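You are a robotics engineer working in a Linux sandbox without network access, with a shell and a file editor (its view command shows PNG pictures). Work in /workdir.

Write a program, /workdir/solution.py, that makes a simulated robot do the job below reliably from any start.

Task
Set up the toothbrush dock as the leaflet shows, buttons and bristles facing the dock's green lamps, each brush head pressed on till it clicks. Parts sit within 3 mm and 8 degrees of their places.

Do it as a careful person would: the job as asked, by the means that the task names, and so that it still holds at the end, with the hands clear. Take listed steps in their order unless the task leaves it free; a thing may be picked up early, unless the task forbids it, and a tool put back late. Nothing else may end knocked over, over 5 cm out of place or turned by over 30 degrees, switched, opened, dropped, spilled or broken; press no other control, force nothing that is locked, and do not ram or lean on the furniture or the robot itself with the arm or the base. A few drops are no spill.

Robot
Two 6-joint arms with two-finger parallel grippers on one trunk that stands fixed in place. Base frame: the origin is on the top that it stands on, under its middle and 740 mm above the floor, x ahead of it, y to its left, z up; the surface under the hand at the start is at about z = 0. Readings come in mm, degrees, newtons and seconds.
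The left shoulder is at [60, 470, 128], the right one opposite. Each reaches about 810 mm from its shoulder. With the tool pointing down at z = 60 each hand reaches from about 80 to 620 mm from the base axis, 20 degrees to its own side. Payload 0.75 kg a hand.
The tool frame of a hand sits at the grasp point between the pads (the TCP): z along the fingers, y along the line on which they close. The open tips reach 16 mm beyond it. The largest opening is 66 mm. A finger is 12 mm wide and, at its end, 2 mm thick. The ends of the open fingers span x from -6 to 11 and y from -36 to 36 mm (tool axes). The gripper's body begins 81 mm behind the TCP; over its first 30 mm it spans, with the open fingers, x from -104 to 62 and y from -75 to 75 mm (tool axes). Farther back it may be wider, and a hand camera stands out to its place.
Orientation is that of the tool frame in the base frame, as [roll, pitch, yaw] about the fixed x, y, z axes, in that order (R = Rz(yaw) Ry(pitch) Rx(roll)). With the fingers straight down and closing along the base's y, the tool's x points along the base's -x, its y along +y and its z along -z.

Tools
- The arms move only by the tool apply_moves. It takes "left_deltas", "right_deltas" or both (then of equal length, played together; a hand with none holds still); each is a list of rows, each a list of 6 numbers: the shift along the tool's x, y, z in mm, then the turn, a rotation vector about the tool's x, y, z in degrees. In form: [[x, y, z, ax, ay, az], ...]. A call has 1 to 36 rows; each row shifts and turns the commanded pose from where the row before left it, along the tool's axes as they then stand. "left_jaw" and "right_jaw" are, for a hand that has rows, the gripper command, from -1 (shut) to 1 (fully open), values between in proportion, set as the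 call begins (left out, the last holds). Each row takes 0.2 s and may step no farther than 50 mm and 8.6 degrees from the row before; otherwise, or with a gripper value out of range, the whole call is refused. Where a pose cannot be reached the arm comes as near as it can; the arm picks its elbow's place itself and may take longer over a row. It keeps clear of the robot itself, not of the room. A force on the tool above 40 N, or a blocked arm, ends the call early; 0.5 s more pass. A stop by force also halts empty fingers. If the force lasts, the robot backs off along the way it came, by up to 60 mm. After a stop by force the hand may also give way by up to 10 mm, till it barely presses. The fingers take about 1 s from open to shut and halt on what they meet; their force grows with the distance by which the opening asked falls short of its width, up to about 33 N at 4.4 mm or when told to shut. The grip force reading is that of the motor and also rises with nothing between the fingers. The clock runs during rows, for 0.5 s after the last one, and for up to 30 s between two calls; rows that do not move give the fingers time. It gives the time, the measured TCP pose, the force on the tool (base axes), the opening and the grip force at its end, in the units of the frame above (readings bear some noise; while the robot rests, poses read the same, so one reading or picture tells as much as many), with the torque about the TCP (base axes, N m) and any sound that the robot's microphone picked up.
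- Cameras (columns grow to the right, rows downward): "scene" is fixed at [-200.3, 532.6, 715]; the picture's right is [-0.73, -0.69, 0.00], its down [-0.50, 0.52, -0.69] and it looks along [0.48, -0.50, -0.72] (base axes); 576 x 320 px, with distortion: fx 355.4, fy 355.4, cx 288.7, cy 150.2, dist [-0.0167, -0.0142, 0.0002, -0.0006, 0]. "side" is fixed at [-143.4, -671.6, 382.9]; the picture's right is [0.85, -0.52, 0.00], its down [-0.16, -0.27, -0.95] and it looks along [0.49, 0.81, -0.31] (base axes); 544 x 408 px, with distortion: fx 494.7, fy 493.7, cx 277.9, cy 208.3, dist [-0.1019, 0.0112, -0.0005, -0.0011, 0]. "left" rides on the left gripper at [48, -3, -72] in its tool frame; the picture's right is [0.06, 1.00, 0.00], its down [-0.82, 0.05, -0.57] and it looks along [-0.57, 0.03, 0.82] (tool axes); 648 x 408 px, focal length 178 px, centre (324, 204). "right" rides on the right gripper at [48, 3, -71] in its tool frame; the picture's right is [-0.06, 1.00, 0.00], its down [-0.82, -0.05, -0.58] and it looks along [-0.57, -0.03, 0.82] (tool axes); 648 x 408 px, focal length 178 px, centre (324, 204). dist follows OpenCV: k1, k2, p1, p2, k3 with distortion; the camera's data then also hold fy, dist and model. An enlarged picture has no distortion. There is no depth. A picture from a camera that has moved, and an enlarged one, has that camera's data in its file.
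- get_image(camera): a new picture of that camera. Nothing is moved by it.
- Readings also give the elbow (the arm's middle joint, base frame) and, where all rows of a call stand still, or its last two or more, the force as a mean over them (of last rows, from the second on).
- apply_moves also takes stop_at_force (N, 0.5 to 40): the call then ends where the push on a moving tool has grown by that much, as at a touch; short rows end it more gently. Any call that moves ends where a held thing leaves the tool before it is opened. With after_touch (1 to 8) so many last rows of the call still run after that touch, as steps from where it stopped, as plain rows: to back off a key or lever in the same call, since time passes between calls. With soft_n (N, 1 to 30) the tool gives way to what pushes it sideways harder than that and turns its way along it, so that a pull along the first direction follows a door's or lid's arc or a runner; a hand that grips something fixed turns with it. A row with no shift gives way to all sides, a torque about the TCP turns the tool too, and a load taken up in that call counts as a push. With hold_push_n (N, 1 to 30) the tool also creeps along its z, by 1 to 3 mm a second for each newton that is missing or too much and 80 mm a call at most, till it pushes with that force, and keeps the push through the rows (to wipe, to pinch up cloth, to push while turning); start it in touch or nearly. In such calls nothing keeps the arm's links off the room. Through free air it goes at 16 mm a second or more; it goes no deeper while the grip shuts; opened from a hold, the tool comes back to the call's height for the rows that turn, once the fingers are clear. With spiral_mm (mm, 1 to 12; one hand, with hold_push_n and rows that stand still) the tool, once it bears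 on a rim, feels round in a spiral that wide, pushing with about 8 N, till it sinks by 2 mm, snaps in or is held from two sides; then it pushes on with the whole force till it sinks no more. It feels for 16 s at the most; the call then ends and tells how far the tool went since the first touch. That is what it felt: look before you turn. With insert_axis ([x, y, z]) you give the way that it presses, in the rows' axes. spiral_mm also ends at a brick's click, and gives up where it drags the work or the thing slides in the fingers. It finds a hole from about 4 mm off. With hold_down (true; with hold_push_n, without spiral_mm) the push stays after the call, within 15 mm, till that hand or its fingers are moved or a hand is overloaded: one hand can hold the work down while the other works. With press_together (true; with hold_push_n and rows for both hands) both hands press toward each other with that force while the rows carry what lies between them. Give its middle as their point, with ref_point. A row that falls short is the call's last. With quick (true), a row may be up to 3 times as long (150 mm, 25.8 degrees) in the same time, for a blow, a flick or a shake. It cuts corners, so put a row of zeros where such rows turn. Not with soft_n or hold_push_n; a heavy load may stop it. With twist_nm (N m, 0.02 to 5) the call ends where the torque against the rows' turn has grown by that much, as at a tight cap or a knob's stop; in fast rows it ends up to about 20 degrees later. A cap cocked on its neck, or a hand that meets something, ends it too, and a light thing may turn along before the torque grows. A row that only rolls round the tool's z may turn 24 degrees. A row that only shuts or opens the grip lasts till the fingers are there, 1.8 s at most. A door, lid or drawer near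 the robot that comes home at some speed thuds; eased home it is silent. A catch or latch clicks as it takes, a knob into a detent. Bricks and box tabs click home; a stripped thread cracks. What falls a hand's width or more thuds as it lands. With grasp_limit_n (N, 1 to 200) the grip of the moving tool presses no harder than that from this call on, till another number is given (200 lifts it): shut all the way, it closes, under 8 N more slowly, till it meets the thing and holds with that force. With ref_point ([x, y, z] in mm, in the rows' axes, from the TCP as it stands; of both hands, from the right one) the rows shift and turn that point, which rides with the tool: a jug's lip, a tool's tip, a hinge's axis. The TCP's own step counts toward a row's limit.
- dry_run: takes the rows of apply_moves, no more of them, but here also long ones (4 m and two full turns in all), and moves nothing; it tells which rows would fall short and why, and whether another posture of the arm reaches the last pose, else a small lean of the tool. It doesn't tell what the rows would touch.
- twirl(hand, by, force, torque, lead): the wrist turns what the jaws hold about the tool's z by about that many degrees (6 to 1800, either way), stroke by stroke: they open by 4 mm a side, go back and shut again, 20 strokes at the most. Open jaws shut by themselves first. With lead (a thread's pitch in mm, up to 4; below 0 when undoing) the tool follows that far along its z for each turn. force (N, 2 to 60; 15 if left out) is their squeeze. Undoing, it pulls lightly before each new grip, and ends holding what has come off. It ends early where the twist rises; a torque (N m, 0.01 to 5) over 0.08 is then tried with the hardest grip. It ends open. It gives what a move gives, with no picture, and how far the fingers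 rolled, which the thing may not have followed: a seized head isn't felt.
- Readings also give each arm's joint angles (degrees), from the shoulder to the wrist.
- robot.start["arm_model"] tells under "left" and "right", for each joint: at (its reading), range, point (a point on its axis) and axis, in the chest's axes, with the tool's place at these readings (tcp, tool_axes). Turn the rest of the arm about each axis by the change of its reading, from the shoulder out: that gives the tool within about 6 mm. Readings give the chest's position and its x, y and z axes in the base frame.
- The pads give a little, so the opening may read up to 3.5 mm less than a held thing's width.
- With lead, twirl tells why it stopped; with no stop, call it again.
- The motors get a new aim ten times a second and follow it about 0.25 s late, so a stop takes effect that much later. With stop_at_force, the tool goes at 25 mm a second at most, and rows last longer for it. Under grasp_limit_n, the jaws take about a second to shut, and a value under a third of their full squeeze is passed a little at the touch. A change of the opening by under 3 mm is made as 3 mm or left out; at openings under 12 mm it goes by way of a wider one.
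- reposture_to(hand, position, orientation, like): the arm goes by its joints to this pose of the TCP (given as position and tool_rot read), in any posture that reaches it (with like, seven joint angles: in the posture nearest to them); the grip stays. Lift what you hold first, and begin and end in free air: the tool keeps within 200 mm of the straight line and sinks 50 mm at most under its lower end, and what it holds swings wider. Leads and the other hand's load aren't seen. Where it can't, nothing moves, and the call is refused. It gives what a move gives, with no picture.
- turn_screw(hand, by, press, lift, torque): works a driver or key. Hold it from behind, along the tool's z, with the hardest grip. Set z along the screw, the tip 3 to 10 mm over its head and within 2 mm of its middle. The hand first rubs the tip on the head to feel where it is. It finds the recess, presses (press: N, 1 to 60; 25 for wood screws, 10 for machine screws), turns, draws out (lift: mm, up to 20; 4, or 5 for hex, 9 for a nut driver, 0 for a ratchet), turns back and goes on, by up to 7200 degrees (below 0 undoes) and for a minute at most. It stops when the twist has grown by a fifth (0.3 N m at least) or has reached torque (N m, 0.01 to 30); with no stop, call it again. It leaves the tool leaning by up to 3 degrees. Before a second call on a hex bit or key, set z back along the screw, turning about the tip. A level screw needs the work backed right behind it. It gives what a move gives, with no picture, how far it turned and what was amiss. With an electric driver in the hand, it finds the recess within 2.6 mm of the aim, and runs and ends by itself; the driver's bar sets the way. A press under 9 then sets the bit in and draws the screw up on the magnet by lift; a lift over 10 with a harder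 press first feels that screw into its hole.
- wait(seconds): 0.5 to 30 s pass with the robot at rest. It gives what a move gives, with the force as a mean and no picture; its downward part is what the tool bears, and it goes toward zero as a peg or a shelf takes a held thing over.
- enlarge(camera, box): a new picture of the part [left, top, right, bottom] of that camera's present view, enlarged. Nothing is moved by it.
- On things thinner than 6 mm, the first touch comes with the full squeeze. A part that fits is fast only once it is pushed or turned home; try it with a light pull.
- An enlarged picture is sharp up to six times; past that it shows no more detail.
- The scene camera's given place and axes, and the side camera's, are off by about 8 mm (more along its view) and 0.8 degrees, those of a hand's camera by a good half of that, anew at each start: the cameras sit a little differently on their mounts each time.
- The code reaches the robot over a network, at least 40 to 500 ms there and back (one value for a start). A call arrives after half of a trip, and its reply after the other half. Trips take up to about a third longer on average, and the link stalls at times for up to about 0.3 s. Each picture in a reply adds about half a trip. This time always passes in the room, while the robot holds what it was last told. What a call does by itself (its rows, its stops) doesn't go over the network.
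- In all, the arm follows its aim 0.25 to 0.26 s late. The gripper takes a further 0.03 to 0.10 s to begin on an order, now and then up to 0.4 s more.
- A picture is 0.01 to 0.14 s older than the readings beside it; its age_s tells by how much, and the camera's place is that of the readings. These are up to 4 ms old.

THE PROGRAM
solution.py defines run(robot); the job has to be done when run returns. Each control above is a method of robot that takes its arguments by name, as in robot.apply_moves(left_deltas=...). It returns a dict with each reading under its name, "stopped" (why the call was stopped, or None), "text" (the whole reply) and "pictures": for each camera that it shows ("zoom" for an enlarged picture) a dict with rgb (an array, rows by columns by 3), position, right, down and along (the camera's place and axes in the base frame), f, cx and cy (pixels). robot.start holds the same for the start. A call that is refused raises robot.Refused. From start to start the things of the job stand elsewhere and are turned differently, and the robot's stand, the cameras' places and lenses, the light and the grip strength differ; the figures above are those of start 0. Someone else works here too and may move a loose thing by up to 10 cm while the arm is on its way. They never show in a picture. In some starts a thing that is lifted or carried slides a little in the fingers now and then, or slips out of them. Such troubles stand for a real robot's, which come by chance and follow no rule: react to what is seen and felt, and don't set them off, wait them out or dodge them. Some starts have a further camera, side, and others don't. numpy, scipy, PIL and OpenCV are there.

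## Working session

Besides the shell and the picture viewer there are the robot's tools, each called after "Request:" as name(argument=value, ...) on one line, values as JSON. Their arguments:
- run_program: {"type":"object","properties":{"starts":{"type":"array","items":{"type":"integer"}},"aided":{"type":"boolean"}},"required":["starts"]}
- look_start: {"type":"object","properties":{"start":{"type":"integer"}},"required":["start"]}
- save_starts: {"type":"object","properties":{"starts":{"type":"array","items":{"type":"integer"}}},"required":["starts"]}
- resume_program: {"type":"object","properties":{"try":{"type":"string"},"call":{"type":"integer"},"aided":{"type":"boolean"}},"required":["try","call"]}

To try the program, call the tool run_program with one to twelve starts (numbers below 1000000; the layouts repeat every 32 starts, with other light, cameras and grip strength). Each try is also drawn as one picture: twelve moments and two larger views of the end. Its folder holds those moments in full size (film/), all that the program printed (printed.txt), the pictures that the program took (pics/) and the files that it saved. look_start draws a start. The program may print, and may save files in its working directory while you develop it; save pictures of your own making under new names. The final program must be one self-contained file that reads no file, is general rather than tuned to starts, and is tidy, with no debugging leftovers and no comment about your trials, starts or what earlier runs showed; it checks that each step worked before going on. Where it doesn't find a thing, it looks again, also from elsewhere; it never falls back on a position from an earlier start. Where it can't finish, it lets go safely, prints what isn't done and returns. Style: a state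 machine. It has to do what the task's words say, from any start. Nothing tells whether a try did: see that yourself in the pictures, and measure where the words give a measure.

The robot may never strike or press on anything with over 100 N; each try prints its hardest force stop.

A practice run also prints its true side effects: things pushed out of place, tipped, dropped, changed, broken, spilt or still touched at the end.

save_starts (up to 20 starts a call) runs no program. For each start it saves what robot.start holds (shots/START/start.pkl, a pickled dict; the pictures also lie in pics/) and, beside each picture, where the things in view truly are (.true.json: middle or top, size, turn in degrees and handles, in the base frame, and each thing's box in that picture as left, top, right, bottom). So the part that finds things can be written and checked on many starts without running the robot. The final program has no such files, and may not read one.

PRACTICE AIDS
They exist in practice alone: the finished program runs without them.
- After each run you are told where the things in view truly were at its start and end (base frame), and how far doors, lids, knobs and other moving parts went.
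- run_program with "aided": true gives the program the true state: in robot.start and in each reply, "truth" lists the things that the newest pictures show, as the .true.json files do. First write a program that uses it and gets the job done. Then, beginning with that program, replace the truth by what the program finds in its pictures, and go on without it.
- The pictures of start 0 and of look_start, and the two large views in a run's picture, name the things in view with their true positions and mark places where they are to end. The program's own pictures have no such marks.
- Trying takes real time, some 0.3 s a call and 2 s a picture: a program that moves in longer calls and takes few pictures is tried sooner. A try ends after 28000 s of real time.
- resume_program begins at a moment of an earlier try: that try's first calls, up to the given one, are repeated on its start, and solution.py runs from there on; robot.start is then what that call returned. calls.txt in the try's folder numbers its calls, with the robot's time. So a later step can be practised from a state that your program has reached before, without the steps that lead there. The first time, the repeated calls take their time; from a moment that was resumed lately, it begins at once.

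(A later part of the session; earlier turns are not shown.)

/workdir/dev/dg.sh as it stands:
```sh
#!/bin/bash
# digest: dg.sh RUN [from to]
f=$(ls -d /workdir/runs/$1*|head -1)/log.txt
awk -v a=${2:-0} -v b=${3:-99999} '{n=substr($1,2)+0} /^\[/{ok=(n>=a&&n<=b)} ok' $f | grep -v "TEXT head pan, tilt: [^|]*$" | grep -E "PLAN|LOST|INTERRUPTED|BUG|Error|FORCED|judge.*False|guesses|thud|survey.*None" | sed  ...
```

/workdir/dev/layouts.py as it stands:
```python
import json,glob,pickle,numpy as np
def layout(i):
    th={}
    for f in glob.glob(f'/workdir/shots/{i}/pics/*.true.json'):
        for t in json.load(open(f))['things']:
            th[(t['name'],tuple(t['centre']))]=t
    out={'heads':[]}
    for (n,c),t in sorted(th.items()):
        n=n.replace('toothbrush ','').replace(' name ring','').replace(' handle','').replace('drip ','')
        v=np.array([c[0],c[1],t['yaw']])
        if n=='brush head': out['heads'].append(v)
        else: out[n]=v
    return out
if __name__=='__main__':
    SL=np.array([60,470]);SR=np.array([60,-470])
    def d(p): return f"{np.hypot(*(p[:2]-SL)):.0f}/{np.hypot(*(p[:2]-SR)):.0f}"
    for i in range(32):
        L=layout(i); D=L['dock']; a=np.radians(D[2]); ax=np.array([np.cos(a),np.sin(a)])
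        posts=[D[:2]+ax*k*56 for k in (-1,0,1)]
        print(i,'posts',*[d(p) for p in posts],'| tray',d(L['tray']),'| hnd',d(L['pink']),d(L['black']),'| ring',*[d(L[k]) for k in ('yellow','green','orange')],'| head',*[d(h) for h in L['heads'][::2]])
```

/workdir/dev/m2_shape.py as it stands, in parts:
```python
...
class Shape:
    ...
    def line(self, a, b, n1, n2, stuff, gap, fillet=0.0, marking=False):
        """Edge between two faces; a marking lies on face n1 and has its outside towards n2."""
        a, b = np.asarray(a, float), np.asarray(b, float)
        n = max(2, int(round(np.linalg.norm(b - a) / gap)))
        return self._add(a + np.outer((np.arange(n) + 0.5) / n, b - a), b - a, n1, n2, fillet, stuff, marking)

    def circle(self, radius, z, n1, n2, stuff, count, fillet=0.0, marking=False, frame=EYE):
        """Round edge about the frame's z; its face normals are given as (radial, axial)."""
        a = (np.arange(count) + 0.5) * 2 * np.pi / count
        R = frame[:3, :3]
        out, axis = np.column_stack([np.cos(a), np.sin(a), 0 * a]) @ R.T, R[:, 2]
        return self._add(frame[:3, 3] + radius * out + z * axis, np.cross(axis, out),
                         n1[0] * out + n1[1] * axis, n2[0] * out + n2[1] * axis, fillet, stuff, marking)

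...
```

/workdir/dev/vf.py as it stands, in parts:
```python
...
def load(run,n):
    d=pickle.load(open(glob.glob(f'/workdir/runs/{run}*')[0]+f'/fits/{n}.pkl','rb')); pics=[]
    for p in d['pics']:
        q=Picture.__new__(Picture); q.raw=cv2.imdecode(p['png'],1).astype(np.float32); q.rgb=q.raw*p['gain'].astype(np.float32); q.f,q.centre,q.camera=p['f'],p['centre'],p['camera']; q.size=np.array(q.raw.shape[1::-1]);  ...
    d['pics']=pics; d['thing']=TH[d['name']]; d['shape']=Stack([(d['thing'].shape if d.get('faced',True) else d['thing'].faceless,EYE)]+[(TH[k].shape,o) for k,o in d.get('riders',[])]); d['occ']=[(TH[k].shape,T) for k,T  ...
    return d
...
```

Request:
run_program(starts=[35,49,40,41,42,43,44,45], aided=true)

```text
start 35: the program ran to its end; ended at 760 s after 431 calls; force stops 0; side effects: none; picture: runs/036_start35/film.png
truly, at the start (base frame, mm): toothbrush dock middle [181.0, 71.0, 21.0], turned 14.0 degrees; drip tray middle [11.0, 271.0, 8.0], turned -168.0 degrees; pink toothbrush handle middle [208.0, 278.0, 93.0], turned -97.0 degrees; yellow name ring middle [-144.0, -42.0, 5.0], turned 60.0 degrees; black toothbrush handle middle [254.0, 400.0, 93.0], turned -133.0 degrees; green name ring middle [-80.0, 76.0, 5.0], turned 158.0 degrees; teal toothbrush handle middle [231.0, 339.0, 93.0], turned -103.0 degrees; orange name ring middle [1.0, -159.0, 5.0], turned 128.0 degrees; brush head middle [193.0, -136.0, 50.0], turned -90.0 degrees; brush head middle [193.0, -191.0, 50.0], turned -90.0 degrees; brush head middle [193.0, -246.0, 50.0], turned -90.0 degrees; handle block middle [231.0, 339.0, 12.0], turned -111.0 degrees; peg board middle [195.0, -191.0, 14.0], turned -90.0 degrees; leaflet middle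 [414.0, 57.0, 133.0], turned -90.0 degrees
truly, at the end (base frame, mm): toothbrush dock middle [181.0, 71.0, 21.0], turned 14.0 degrees; drip tray middle [180.0, 76.0, 32.0], turned -166.0 degrees; pink toothbrush handle middle [122.0, 61.0, 116.0], turned 15.0 degrees; yellow name ring middle [-144.0, -42.0, 5.0], turned 60.0 degrees; black toothbrush handle middle [180.0, 76.0, 116.0], turned 15.0 degrees; green name ring middle [-80.0, 76.0, 5.0], turned 158.0 degrees; teal toothbrush handle middle [238.0, 91.0, 116.0], turned 15.0 degrees; orange name ring middle [238.0, 91.0, 173.0], turned 57.0 degrees; brush head middle [191.0, -139.0, 50.0], turned -90.0 degrees; brush head middle [239.0, 89.0, 215.0], turned 13.0 degrees; brush head middle [192.0, -249.0, 50.0], turned -90.0 degrees; handle block middle [230.0, 340.0, 12.0], turned -111.0 degrees; peg board middle [194.0, -194.0, 14.0], turned -90.0 degrees
Not in place: green ring, yellow ring, brush head 1, brush head 2

start 49: the program ran to its end; ended at 355 s after 152 calls; force stops 11, the hardest at 61 N; side effects: none; picture: runs/036_start49/film.png
truly, at the start (base frame, mm): toothbrush dock middle [110.0, 126.0, 21.0], turned -178.0 degrees; drip tray middle [-102.0, 254.0, 8.0], turned -151.0 degrees; pink toothbrush handle middle [299.0, 283.0, 93.0], turned -41.0 degrees; yellow name ring middle [-37.0, -207.0, 5.0], turned -47.0 degrees; black toothbrush handle middle [225.0, 390.0, 93.0], turned -77.0 degrees; green name ring middle [69.0, -271.0, 5.0], turned -16.0 degrees; teal toothbrush handle middle [262.0, 337.0, 93.0], turned -47.0 degrees; orange name ring middle [185.0, -43.0, 5.0], turned -167.0 degrees; brush head middle [255.0, -134.0, 50.0],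 turned -97.0 degrees; brush head middle [249.0, -188.0, 50.0], turned -97.0 degrees; brush head middle [242.0, -243.0, 50.0], turned -97.0 degrees; handle block middle [262.0, 337.0, 12.0], turned -55.0 degrees; peg board middle [250.0, -188.0, 14.0], turned -97.0 degrees; leaflet middle [472.0, 92.0, 133.0], turned -91.0 degrees
truly, at the end (base frame, mm): toothbrush dock middle [110.0, 126.0, 21.0], turned -178.0 degrees; drip tray middle [-102.0, 254.0, 8.0], turned -151.0 degrees; pink toothbrush handle middle [299.0, 283.0, 93.0], turned -41.0 degrees; yellow name ring middle [-37.0, -207.0, 5.0], turned -47.0 degrees; black toothbrush handle middle [225.0, 390.0, 93.0], turned -77.0 degrees; green name ring middle [69.0, -271.0, 5.0], turned -16.0 degrees; teal toothbrush handle middle [262.0, 337.0, 93.0], turned -47.0 degrees; orange name ring middle [185.0, -43.0, 5.0], turned -167.0 degrees; brush head middle [255.0, -134.0, 50.0], turned -97.0 degrees; brush head middle [249.0, -188.0, 50.0], turned -97.0 degrees; brush head middle [242.0, -243.0, 50.0], turned -97.0 degrees; handle block middle [262.0, 337.0, 12.0], turned -55.0 degrees; peg board middle [250.0, -188.0, 14.0], turned -97.0 degrees
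Not in place: drip tray, black handle, pink handle, teal handle, green ring, yellow ring, orange ring, brush head 1, brush head 2, brush head 3

start 40: the program ran to its end; ended at 866 s after 607 calls; force stops 0; side effects: none; picture: runs/036_start40/film.png
truly, at the start (base frame, mm): toothbrush dock middle [234.0, 188.0, 21.0], turned -154.0 degrees; drip tray middle [198.0, 412.0, 8.0], turned 75.0 degrees; pink toothbrush handle middle [356.0, 360.0, 93.0], turned -85.0 degrees; yellow name ring middle [417.0, -68.0, 5.0], turned 10.0 degrees; black toothbrush handle middle [376.0, 488.0, 93.0], turned -121.0 degrees; green name ring middle [154.0, -14.0, 5.0], turned -56.0 degrees; teal toothbrush handle middle [366.0, 424.0, 93.0], turned -91.0 degrees; orange name ring middle [363.0, 58.0, 5.0], turned 23.0 degrees; brush head middle [296.0, -119.0, 50.0], turned -82.0 degrees; brush head middle [304.0, -174.0, 50.0], turned -82.0 degrees; brush head middle [312.0, -228.0, 50.0], turned -82.0 degrees; handle block middle [366.0, 424.0, 12.0], turned -99.0 degrees; peg board middle [306.0, -173.0, 14.0], turned -82.0 degrees
truly, at the end (base frame, mm): toothbrush dock middle [234.0, 188.0, 21.0], turned -154.0 degrees; drip tray middle [237.0, 184.0, 32.0], turned -154.0 degrees; pink toothbrush handle middle [291.0, 210.0, 116.0], turned -155.0 degrees; yellow name ring middle [291.0, 210.0, 173.0], turned -148.0 degrees; black toothbrush handle middle [236.0, 184.0, 116.0], turned -153.0 degrees; green name ring middle [236.0, 184.0, 173.0], turned -129.0 degrees; teal toothbrush handle middle [183.0, 158.0, 116.0], turned -157.0 degrees; orange name ring middle [183.0, 157.0, 173.0], turned 5.0 degrees; brush head middle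 [182.0, 159.0, 215.0], turned -152.0 degrees; brush head middle [290.0, 212.0, 215.0], turned -156.0 degrees; brush head middle [235.0, 186.0, 215.0], turned -153.0 degrees; handle block middle [365.0, 424.0, 12.0], turned -99.0 degrees; peg board middle [307.0, -176.0, 14.0], turned -82.0 degrees
The dock is set up.

start 41: the program ran to its end; ended at 701 s after 488 calls; force stops 0; side effects: none; picture: runs/036_start41/film.png
truly, at the start (base frame, mm): toothbrush dock middle [280.0, 88.0, 21.0], turned -163.0 degrees; drip tray middle [191.0, 251.0, 8.0], turned -20.0 degrees; pink toothbrush handle middle [192.0, 402.0, 93.0], turned -107.0 degrees; yellow name ring middle [389.0, -245.0, 5.0], turned -45.0 degrees; black toothbrush handle middle [259.0, 514.0, 93.0], turned -143.0 degrees; green name ring middle [234.0, -224.0, 5.0], turned 119.0 degrees; teal toothbrush handle middle [225.0, 457.0, 93.0], turned -111.0 degrees; orange name ring middle [449.0, 29.0, 5.0], turned -147.0 degrees; brush head middle [401.0, -55.0, 50.0], turned -93.0 degrees; brush head middle [398.0, -110.0, 50.0], turned -93.0 degrees; brush head middle [395.0, -165.0, 50.0], turned -93.0 degrees; handle block middle [225.0, 458.0, 12.0], turned -121.0 degrees; leaflet middle [599.0, 264.0, 133.0], turned -93.0 degrees
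truly, at the end (base frame, mm): toothbrush dock middle [280.0, 88.0, 21.0], turned -163.0 degrees; drip tray middle [281.0, 82.0, 32.0], turned 17.0 degrees; pink toothbrush handle middle [339.0, 101.0, 116.0], turned -163.0 degrees; yellow name ring middle [338.0, 100.0, 173.0], turned -7.0 degrees; black toothbrush handle middle [281.0, 83.0, 116.0], turned -162.0 degrees; green name ring middle [281.0, 82.0, 173.0], turned 106.0 degrees; teal toothbrush handle middle [224.0, 65.0, 116.0], turned -164.0 degrees; orange name ring middle [223.0, 65.0, 173.0], turned 121.0 degrees; brush head middle [223.0, 68.0, 215.0], turned -162.0 degrees; brush head middle [338.0, 102.0, 215.0], turned -163.0 degrees; brush head middle [281.0, 85.0, 215.0], turned -163.0 degrees; handle block middle [223.0, 457.0, 12.0], turned -121.0 degrees
The dock is set up.

start 42: the program ran to its end; ended at 799 s after 531 calls; force stops 0; side effects: none; picture: runs/036_start42/film.png
truly, at the start (base frame, mm): toothbrush dock middle [127.0, -212.0, 21.0], turned -83.0 degrees; drip tray middle [358.0, 85.0, 8.0], turned -121.0 degrees; pink toothbrush handle middle [411.0, 252.0, 93.0], turned -88.0 degrees; yellow name ring middle [217.0, -175.0, 5.0], turned -28.0 degrees; black toothbrush handle middle [439.0, 379.0, 93.0], turned -124.0 degrees; green name ring middle [216.0, -244.0, 5.0], turned -14.0 degrees; teal toothbrush handle middle [425.0, 316.0, 93.0], turned -94.0 degrees; orange name ring middle [296.0, -163.0, 5.0], turned 91.0 degrees; brush head middle [386.0, -68.0, 50.0], turned -87.0 degrees; brush head middle [389.0, -123.0, 50.0], turned -87.0 degrees; brush head middle [391.0, -178.0, 50.0], turned -87.0 degrees; peg board middle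 [391.0, -123.0, 14.0], turned -87.0 degrees; leaflet middle [593.0, -34.0, 133.0], turned -93.0 degrees; handle block middle [425.0, 316.0, 12.0], turned -102.0 degrees
truly, at the end (base frame, mm): toothbrush dock middle [127.0, -212.0, 21.0], turned -83.0 degrees; drip tray middle [133.0, -210.0, 32.0], turned -83.0 degrees; pink toothbrush handle middle [125.0, -152.0, 116.0], turned -84.0 degrees; yellow name ring middle [125.0, -152.0, 173.0], turned -92.0 degrees; black toothbrush handle middle [132.0, -211.0, 116.0], turned -83.0 degrees; green name ring middle [132.0, -211.0, 173.0], turned -47.0 degrees; teal toothbrush handle middle [140.0, -271.0, 116.0], turned -83.0 degrees; orange name ring middle [140.0, -270.0, 173.0], turned 98.0 degrees; brush head middle [138.0, -271.0, 215.0], turned -83.0 degrees; brush head middle [123.0, -152.0, 215.0], turned -84.0 degrees; brush head middle [130.0, -212.0, 216.0], turned -84.0 degrees; handle block middle [424.0, 316.0, 12.0], turned -102.0 degrees
The dock is set up.

start 43: the program ran to its end; ended at 921 s after 530 calls; force stops 0; side effects: none; picture: runs/036_start43/film.png
truly, at the start (base frame, mm): toothbrush dock middle [354.0, 120.0, 21.0], turned 102.0 degrees; drip tray middle [226.0, 398.0, 8.0], turned -158.0 degrees; pink toothbrush handle middle [420.0, 346.0, 93.0], turned -90.0 degrees; yellow name ring middle [242.0, 46.0, 5.0], turned -36.0 degrees; black toothbrush handle middle [453.0, 472.0, 93.0], turned -126.0 degrees; green name ring middle [407.0, -261.0, 5.0], turned -85.0 degrees; teal toothbrush handle middle [437.0, 409.0, 93.0], turned -96.0 degrees; orange name ring middle [230.0, -96.0, 5.0], turned 0.0 degrees; brush head middle [373.0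, -51.0, 50.0], turned -107.0 degrees; brush head middle [356.0, -103.0, 50.0], turned -107.0 degrees; brush head middle [340.0, -156.0, 50.0], turned -107.0 degrees; peg board middle [358.0, -104.0, 14.0], turned -107.0 degrees; handle block middle [437.0, 409.0, 12.0], turned -104.0 degrees; leaflet middle [591.0, 57.0, 133.0], turned -82.0 degrees
truly, at the end (base frame, mm): toothbrush dock middle [354.0, 120.0, 21.0], turned 102.0 degrees; drip tray middle [350.0, 119.0, 32.0], turned -78.0 degrees; pink toothbrush handle middle [361.0, 61.0, 116.0], turned 101.0 degrees; yellow name ring middle [361.0, 61.0, 173.0], turned 87.0 degrees; black toothbrush handle middle [348.0, 120.0, 116.0], turned 103.0 degrees; green name ring middle [348.0, 120.0, 173.0], turned -34.0 degrees; teal toothbrush handle middle [336.0, 178.0, 116.0], turned 103.0 degrees; orange name ring middle [336.0, 178.0, 173.0], turned -80.0 degrees; brush head middle [338.0, 179.0, 215.0], turned 102.0 degrees; brush head middle [363.0, 61.0, 215.0], turned 101.0 degrees; brush head middle [350.0, 120.0, 215.0], turned 102.0 degrees; handle block middle [434.0, 410.0, 12.0], turned -105.0 degrees
The dock is set up.

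start 44: the program ran to its end; ended at 962 s after 591 calls; force stops 0; side effects: none; picture: runs/036_start44/film.png
truly, at the start (base frame, mm): toothbrush dock middle [139.0, -116.0, 21.0], turned -95.0 degrees; drip tray middle [74.0, 175.0, 8.0], turned 169.0 degrees; pink toothbrush handle middle [374.0, 89.0, 93.0], turned -68.0 degrees; yellow name ring middle [412.0, -16.0, 5.0], turned -175.0 degrees; black toothbrush handle middle [357.0, 218.0, 93.0], turned -104.0 degrees; green name ring middle [278.0, 89.0, 5.0], turned 65.0 degrees; teal toothbrush handle middle [366.0, 153.0, 93.0], turned -74.0 degrees; orange name ring middle [137.0, -275.0, 5.0], turned -174.0 degrees; brush head middle [242.0, -109.0, 50.0], turned -95.0 degrees; brush head middle [237.0, -164.0, 50.0], turned -95.0 degrees; brush head middle [231.0, -218.0, 50.0], turned -95.0 degrees; handle block middle [366.0, 153.0, 12.0], turned -82.0 degrees; leaflet middle [547.0, 44.0, 133.0], turned -91.0 degrees; peg board middle [239.0, -164.0, 14.0], turned -95.0 degrees
truly, at the end (base frame, mm): toothbrush dock middle [139.0, -116.0, 21.0], turned -95.0 degrees; drip tray middle [144.0, -116.0, 32.0], turned -95.0 degrees; pink toothbrush handle middle [149.0, -56.0, 116.0], turned -90.0 degrees; yellow name ring middle [149.0, -57.0, 173.0], turned -36.0 degrees; black toothbrush handle middle [145.0, -116.0, 116.0], turned -94.0 degrees; green name ring middle [145.0, -116.0, 173.0], turned 160.0 degrees; teal toothbrush handle middle [140.0, -176.0, 116.0], turned -95.0 degrees; orange name ring middle [140.0, -176.0, 173.0], turned -170.0 degrees; brush head middle [138.0, -176.0, 215.0], turned -95.0 degrees; brush head middle [147.0, -56.0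, 215.0], turned -91.0 degrees; brush head middle [143.0, -116.0, 216.0], turned -94.0 degrees; peg board middle [236.0, -167.0, 14.0], turned -96.0 degrees; handle block middle [365.0, 155.0, 12.0], turned -82.0 degrees
The dock is set up.

start 45: the program ran to its end; ended at 1057 s after 610 calls; force stops 0; side effects: none; picture: runs/036_start45/film.png
truly, at the start (base frame, mm): toothbrush dock middle [226.0, -66.0, 21.0], turned -53.0 degrees; drip tray middle [352.0, 526.0, 8.0], turned -15.0 degrees; pink toothbrush handle middle [473.0, 199.0, 93.0], turned -51.0 degrees; yellow name ring middle [575.0, -236.0, 5.0], turned 92.0 degrees; black toothbrush handle middle [417.0, 317.0, 93.0], turned -87.0 degrees; green name ring middle [422.0, 122.0, 5.0], turned -45.0 degrees; teal toothbrush handle middle [445.0, 258.0, 93.0], turned -57.0 degrees; orange name ring middle [409.0, -87.0, 5.0], turned 67.0 degrees; brush head middle [504.0, -43.0, 50.0], turned -90.0 degrees; brush head middle [504.0, -98.0, 50.0], turned -90.0 degrees; brush head middle [504.0, -153.0, 50.0], turned -90.0 degrees; handle block middle [445.0, 258.0, 12.0], turned -65.0 degrees; leaflet middle [662.0, 67.0, 133.0], turned -89.0 degrees; peg board middle [506.0, -98.0, 14.0], turned -90.0 degrees
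truly, at the end (base frame, mm): toothbrush dock middle [226.0, -66.0, 21.0], turned -53.0 degrees; drip tray middle [231.0, -63.0, 32.0], turned -53.0 degrees; pink toothbrush handle middle [194.0, -15.0, 116.0], turned -52.0 degrees; yellow name ring middle [194.0, -16.0, 173.0], turned -179.0 degrees; black toothbrush handle middle [231.0, -64.0, 116.0], turned -52.0 degrees; green name ring middle [231.0, -64.0, 173.0], turned -100.0 degrees; teal toothbrush handle middle [267.0, -111.0, 116.0], turned -52.0 degrees; orange name ring middle [267.0, -111.0, 173.0], turned 93.0 degrees; brush head middle [265.0, -112.0, 215.0], turned -52.0 degrees; brush head middle [193.0, -17.0, 216.0], turned -52.0 degrees; brush head middle [229.0, -65.0, 216.0], turned -52.0 degrees; handle block middle [445.0, 258.0, 12.0], turned -65.0 degrees
The dock is set up.
```

```bash
cd /workdir/dev && W=170 ./dg.sh 036_start49 | head -90; grep -c "BUG" /workdir/runs/036_*/log.txt; grep -h "INTERRUPTED\|LOST" /workdir/runs/036_start{35,40,41,42,43,44,45}/log.txt | cut -c1-150
```

```text
48 t97 guesses leaflet 1.57,484,92,0,0,0,-90,0.78,484,200,0,-0,-0,-94,0.63,568,152,0,0,0,-70.
50 t103 guesses peg board 1.47,252,-192,0,0,0,84,0.97,259,-157,0,0,0,84,0.89,266,333,0,0,0,126.
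53 t111 guesses handle block 0.92,259,347,0,0,0,126,0.46,280,319,0,0,0,126,0.36,231,396,0,0,0,120.
56 t122 guesses drip tray 0.6,623,459,0,0,0,96,0.5,616,494,0,0,0,90,0.4,623,424,0,0,0,96.
85 t203 guesses green ring 
85 t203 guesses yellow ring 
85 t203 guesses orange ring 0.95,186,-41,0,0,0,0.
108 t261 guesses drip tray 0.37,-105,263,0,0,0,24,0.37,623,396,0,0,0,90,0.27,623,361,0,0,0,96.
111 t269 guesses green ring 0.48,69,-272,0,0,0,0.
114 t280 guesses yellow ring 0.29,-36,-203,0,0,0,0.
116 t289 LOST drip tray
134 t322 LOST drip tray
/workdir/runs/036_start35/log.txt:0
/workdir/runs/036_start40/log.txt:0
/workdir/runs/036_start41/log.txt:0
/workdir/runs/036_start42/log.txt:0
/workdir/runs/036_start43/log.txt:0
/workdir/runs/036_start44/log.txt:0
/workdir/runs/036_start45/log.txt:0
/workdir/runs/036_start49/log.txt:0
[239 t438] LOST green ring
[256 t467] LOST green ring
[273 t495] LOST yellow ring
[289 t520] LOST yellow ring
[151 t255] INTERRUPTED stopped in row 8 (left hand): the held thing left the tool; the commanded pose is now the measured one
[88 t185] LOST drip tray
[224 t414] INTERRUPTED the part does not go on
[87 t181] LOST drip tray
[146 t284] INTERRUPTED the part does not go on
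[180 t333] INTERRUPTED the part doesn't show in the fingers
[181 t334] INTERRUPTED stopped in row 1 (left hand): the held thing left the tool; the commanded pose is now the measured one
[236 t448] INTERRUPTED stopped in row 26 (right hand): the held thing left the tool; the commanded pose is now the measured one
```

View /workdir/runs/036_start49/film.png

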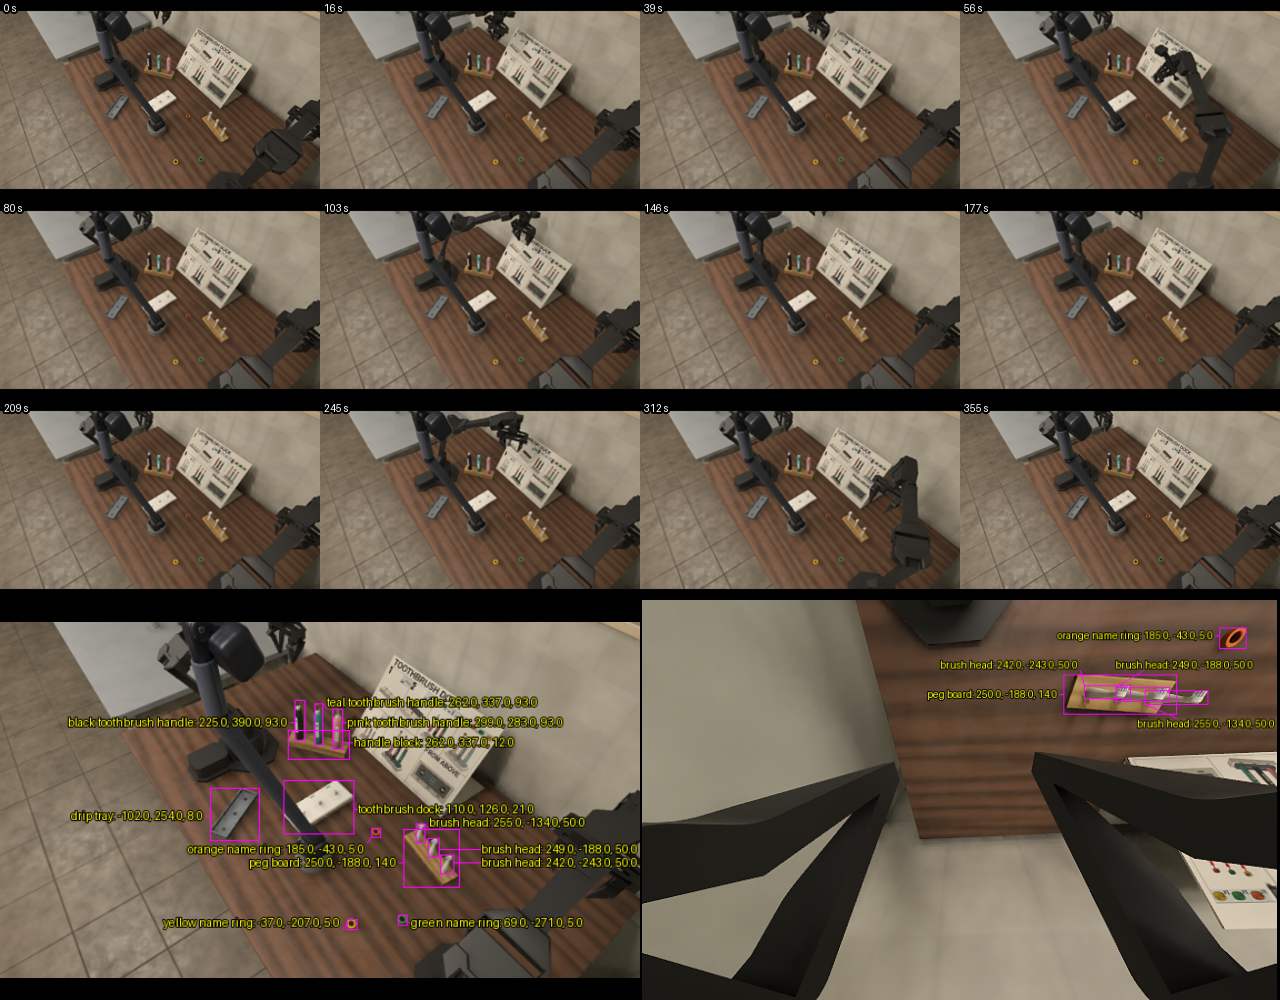

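```bash
cd /workdir/dev && grep -n "stopped" /workdir/runs/036_start49/log.txt | grep " mv " | cut -c1-330 | head -14; grep -n "survey\|STATE" /workdir/runs/036_start49/log.txt | cut -c1-120 | head -30
```

```text
60:[62 t146]    mv l 25 [546. 493. 264.] err [-1.08  1.12  0.5   1.92 -4.59 32.5 ] cmd [-1.18  1.03  0.66  2.09 -4.9  32.62] q [  4.  11.  71.  -4.  78. -24.] F [-3. -0. -1.] w 65.8 stopped in row 23 (left hand): the force on the tool passed its limit at 61 N (the readings are from after the stop); the commanded pose is now the 
62:[63 t147]    mv l 5 [544. 487. 268.] err [ -5.1   19.42 -28.86   8.51  20.47  20.27] cmd [ -5.2   19.27 -29.44   8.74  20.69  20.39] q [  2.  13.  68.  -3.  82. -30.] F [-7. -1.  1.] w 65.8 stopped in row 2 (left hand): the force on the tool passed its limit at 43 N (the readings are from after the stop); the commanded pose i
67:[66 t157]    mv l 25 [546. 469. 282.] err [  2.69  20.02 -28.41  -2.38   5.94  73.64] cmd [  2.79  19.85 -28.98  -2.76   6.15  73.76] q [  7.  23.  49. -20. 101. -56.] F [-4.  0.  2.] w 65.8 stopped in row 15 (left hand): the force on the tool passed its limit at 50 N (the readings are from after the stop); the commanded pose
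69:[67 t159]    mv l 31 [530. 483. 281.] err [-17.93 -14.64  26.53  30.42 -12.8  177.44] cmd [-18.03 -15.89  26.7   30.75 -13.07 177.56] q [  7.  19.  54. -15. 100. -42.] F [-4. -0. -2.] w 65.8 stopped in row 7 (left hand): the arm was blocked (hand on something outside); the commanded pose is now the measured one stops so far: 
71:[68 t161]    mv l 8 [539. 478. 282.] err [-18.47  14.45 -25.47  21.06   5.14  30.92] cmd [-18.57  14.3  -26.03  21.34   5.34  31.04] q [  4.  23.  48. -10. 104. -52.] F [-0. -1.  4.] w 65.8 stopped in row 4 (left hand): the force on the tool passed its limit at 47 N (the readings are from after the stop); the commanded pose i
73:[69 t163]    mv l 30 [517. 471. 288.] err [-20.4  -19.8   36.17  20.75 -24.25 129.75] cmd [-20.5  -20.86  36.34  21.11 -24.55 129.87] q [ -0.  13.  62.  -2.  95. -10.] F [-2. -0. -1.] w 65.8 stopped in row 10 (left hand): the force on the tool passed its limit at 40 N (the readings are from after the stop); the commanded pose
77:[71 t169]    mv l 10 [541. 462. 268.] err [ 0.29  1.11 -0.11 -0.6  -2.56  2.05] cmd [ 0.19  1.02 -0.71 -0.38 -2.86  1.93] q [ -3.  11.  71.   5.  79. -19.] F [ 1. -1.  1.] w 65.8 stopped in row 10 (left hand): the force on the tool passed its limit at 40 N (the readings are from after the stop); the commanded pose is now the 
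79:[72 t171]    mv l 9 [535. 465. 271.] err [ 14.6   11.17 -13.69 -28.96   8.56  54.92] cmd [ 14.7   11.06 -14.27 -29.43   8.76  55.04] q [ -1.  11.  70.  -1.  82. -10.] F [-5.  1. -2.] w 65.8 stopped in row 3 (left hand): the force on the tool passed its limit at 46 N (the readings are from after the stop); the commanded pose i
84:[75 t184]    mv l 51 [536. 447. 274.] err [ -9.3    8.24  -8.47   5.09   0.31 190.22] cmd [ -9.4    8.13  -8.3    5.14   0.02 190.34] q [  4.  13.  66. -18.  86. -29.] F [-1.  0.  1.] w 65.8 stopped in row 25 (left hand): the force on the tool passed its limit at 53 N (the readings are from after the stop); the commanded pose
86:[76 t185]    mv l 11 [534. 444. 280.] err [-13.2   17.01 -33.17  15.09  18.08  52.2 ] cmd [-13.3   16.88 -33.74  15.26  18.28  52.32] q [  3.  14.  63. -16.  90. -33.] F [-4. -1.  2.] w 65.8 stopped in row 3 (left hand): the force on the tool passed its limit at 50 N (the readings are from after the stop); the commanded pose 
88:[77 t187]    mv l 7 [532. 440. 284.] err [ -6.15  18.5  -36.8   13.87  18.92  35.65] cmd [ -6.25  18.36 -37.35  14.04  19.13  35.77] q [  2.  16.  59. -15.  94. -39.] F [-2. -2.  2.] w 65.8 stopped in row 3 (left hand): the force on the tool passed its limit at 57 N (the readings are from after the stop); the commanded pose i
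90:[78 t188]    mv l 13 [530. 439. 286.] err [10.04  1.19 -3.63 -3.79 -6.25 89.19] cmd [10.14  1.09 -4.21 -4.17 -6.55 89.31] q [  2.  16.  59. -16.  94. -37.] F [-2.  0. -1.] w 65.8 stopped in row 4 (left hand): the force on the tool passed its limit at 46 N (the readings are from after the stop); the commanded pose is now the m
1:[0 t0] STATE RAISE_HANDS  real 0 cpu 0
17:[17 t27] STATE SURVEY  real 9 cpu 1
152:[116 t289]   survey dock [110.9 134.6   0. ] -178.8 0.0 off [0.9 8.6] -0.8
153:[116 t289]   survey leaflet [472.1  83.7  -0.8] -91.7 0.3 off [ 0.8 -8.2] -0.7
154:[116 t289]   survey peg board [ 251.6 -190.8    0. ] 82.7 0.0 off [ 1.6 -2.8] 179.7
155:[116 t289]   survey handle block [263.9 345.    0. ] 124.2 0.0 off [1.9 8. ] 179.2
156:[116 t289]   survey drip tray [-100.4  264.2    0.7] 28.9 0.2 off [ 1.6 10.2] 179.9
157:[116 t289]   survey black handle [225.7 398.4   1.7] -55.8 0.5 off [1.4 8.3] 21.2
158:[116 t289]   survey pink handle [301.2 292.    3.8] -55.7 0.2 off [2.5 8.8] -14.7
159:[116 t289]   survey teal handle [264.5 345.4   3.7] -55.8 0.2 off [2.6 8.1] -8.8
160:[116 t289]   survey green ring [  70.9 -276.4   -5.5] -0.2 0.9 off [ 1.9 -5.4] 15.8
161:[116 t289]   survey yellow ring [ -37.3 -211.9   -0.8] 0.0 0.5 off [-0.3 -4.9] 47.0
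162:[116 t289]   survey orange ring [186.7 -45.4   7.6] -0.0 0.8 off [ 1.7 -2.4] 167.0
163:[116 t289]   survey brush head 1 [ 260.2 -136.8   16.3] -97.5 2.0 off [ 4.7 -4. ] -0.5
164:[116 t289]   survey brush head 2 [ 245.2 -247.3   11. ] -97.2 1.4 off [ 2.8 -5.1] -0.2
165:[116 t289]   survey brush head 3 [ 252.8 -191.    13.4] -97.1 1.8 off [ 3.4 -4.1] -0.1
178:[116 t289] STATE CHOOSE  real 128 cpu 25
180:[116 t289] STATE RECOVER drip tray real 128 cpu 25
183:[117 t292] STATE SURVEY drip tray real 129 cpu 25
205:[134 t322]   survey dock [110.9 134.6   0. ] -178.8 0.0 off [0.9 8.6] -0.8
206:[134 t322]   survey leaflet [472.1  83.7  -0.8] -91.7 0.3 off [ 0.8 -8.2] -0.7
207:[134 t322]   survey peg board [ 251.6 -190.8    0. ] 82.7 0.0 off [ 1.6 -2.8] 179.7
208:[134 t322]   survey handle block [263.9 345.    0. ] 124.2 0.0 off [1.9 8. ] 179.2
209:[134 t322]   survey drip tray [-100.2  264.7    0.8] 28.8 0.0 off [ 1.7 10.7] 179.8
210:[134 t322]   survey black handle [225.7 398.4   1.7] -55.8 0.5 off [1.4 8.3] 21.2
211:[134 t322]   survey pink handle [301.2 292.    3.8] -55.7 0.2 off [2.5 8.8] -14.7
212:[134 t322]   survey teal handle [264.5 345.4   3.7] -55.8 0.2 off [2.6 8.1] -8.8
213:[134 t322]   survey green ring [  70.9 -276.4   -5.5] -0.2 0.9 off [ 1.9 -5.4] 15.8
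214:[134 t322]   survey yellow ring [ -37.3 -211.9   -0.8] 0.0 0.5 off [-0.3 -4.9] 47.0
215:[134 t322]   survey orange ring [186.7 -45.4   7.6] -0.0 0.8 off [ 1.7 -2.4] 167.0
```

```bash
cd /workdir/dev && cat m4_parts.py | sed -n 1,215p | grep -n "def make_leaflet" -A22; grep -n "TABLE_AREA" m*.py | cut -c1-200; cat > t61.py <<'E'
import pickle,numpy as np,cv2
from layouts import layout
tiles=[]
for i in range(32):
    s=pickle.load(open(f'/workdir/shots/{i}/start.pkl','rb')); p=s['pictures']['scene']; L=layout(i)
    x,y=np.meshgrid(np.arange(1000,-300,-5.),np.arange(800,-800,-5.),indexing='ij')
    P=np.stack([x,y,0*x],-1)-p['position']; R=np.array([p['right'],p['down'],p['along']]); C=P@R.T
    u=C[...,0]/C[...,2]; v=C[...,1]/C[...,2]; r2=u*u+v*v; d=p.get('dist',[0]*5); k=1+d[0]*r2+d[1]*r2**2
    im=cv2.remap(np.ascontiguousarray(p['rgb']),(p['f']*u*k+p['cx']).astype('f'),(p.get('fy',p['f'])*v*k+p['cy']).astype('f'),cv2.INTER_LINEAR)
    im[(r2>1.6)|(C[...,2]<0)]=0
    for X in range(-200,1000,100): cv2.line(im,(0,(1000-X)//5),(8 if X%500 else 20,(1000-X)//5),(255,255,0),1)
    if 'leaflet' in L:
        l=L['leaflet']; cv2.circle(im,(int((800-l[1])/5),int((1000-l[0])/5)),3,(255,0,0),-1)
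    cv2.putText(im,f"{i} {L.get('leaflet',[0])[0]:.0f}",(25,250),0,0.5,(0,255,0),1); tiles.append(im)
M=np.vstack([np.hstack(tiles[r*4:r*4+4]) for r in range(4)]); cv2.imwrite('/tmp/a.png',M[...,::-1])
M=np.vstack([np.hstack(tiles[r*4:r*4+4]) for r in range(4,8)]); cv2.imwrite('/tmp/b.png',M[...,::-1])
E
python3 t61.py
```

```text
196:def make_leaflet():
197-    face = pose((0, -48, 132.5), spin(0, 90 - np.degrees(np.arctan2(96, 265))))
198-    shape = Shape().patch((420, 282), face, WHITE, 8).solid(np.array([(x, y, z) for x in (-210, 210) for y, z in ((-95, 0), (96, 0), (0, 264))]))
199-    x, y = mesh(np.linspace(-198, 198, 9), (-130, -90, -30, 40))
200-    inner = carry(face, np.column_stack([x, y, 0 * x]))
201-    x, y = np.hstack([mesh(np.linspace(-200, 200, 9), [-162]), mesh((-232, 232), (-135, -115, -95, -70))])
202-    boxes = [(face @ pose((0, 0, -10)), np.array([210, 141, 10])), (pose((0, 48, 132.5)), np.array([210, 48, 132.5]))]
203-    return Thing("leaflet", "leaflet", shape, WHITE, (420, 193, 265), (inner, carry(face, np.column_stack([x, y, 0 * x]))), boxes)
204-
205-
206-def make_pole():
207-    """The pole between the arms, which is part of the robot."""
208-    foot, knee = np.array([0.0, 0, 108]), np.array([-156.0, -5, 573])
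209-    shape = Shape().turned([(52, 0), (52, 112)], BLACK, 200, 4).turned([(25, 0), (25, 490)], BLACK, 900, 4, pose(foot, swing(UP, knee - foot)))
210-    pole = Thing("pole", "pole", shape, BLACK, (330, 104, 580), (None, None), [], [((0, 0, 0), (0, 0, 66), 54), (foot, knee, 28)])
211-    pole.T = EYE
212-    return pole
213-
214-
m7_eyes.py:5:TABLE_AREA = ((-210, 660), (-500, 620))
m7_eyes.py:133:def guesses(evidence, area=TABLE_AREA):
m8_job.py:296:        for area in [TABLE_AREA] if last is None else [last[:2, None] + (-135, 135), TABLE_AREA]:
```

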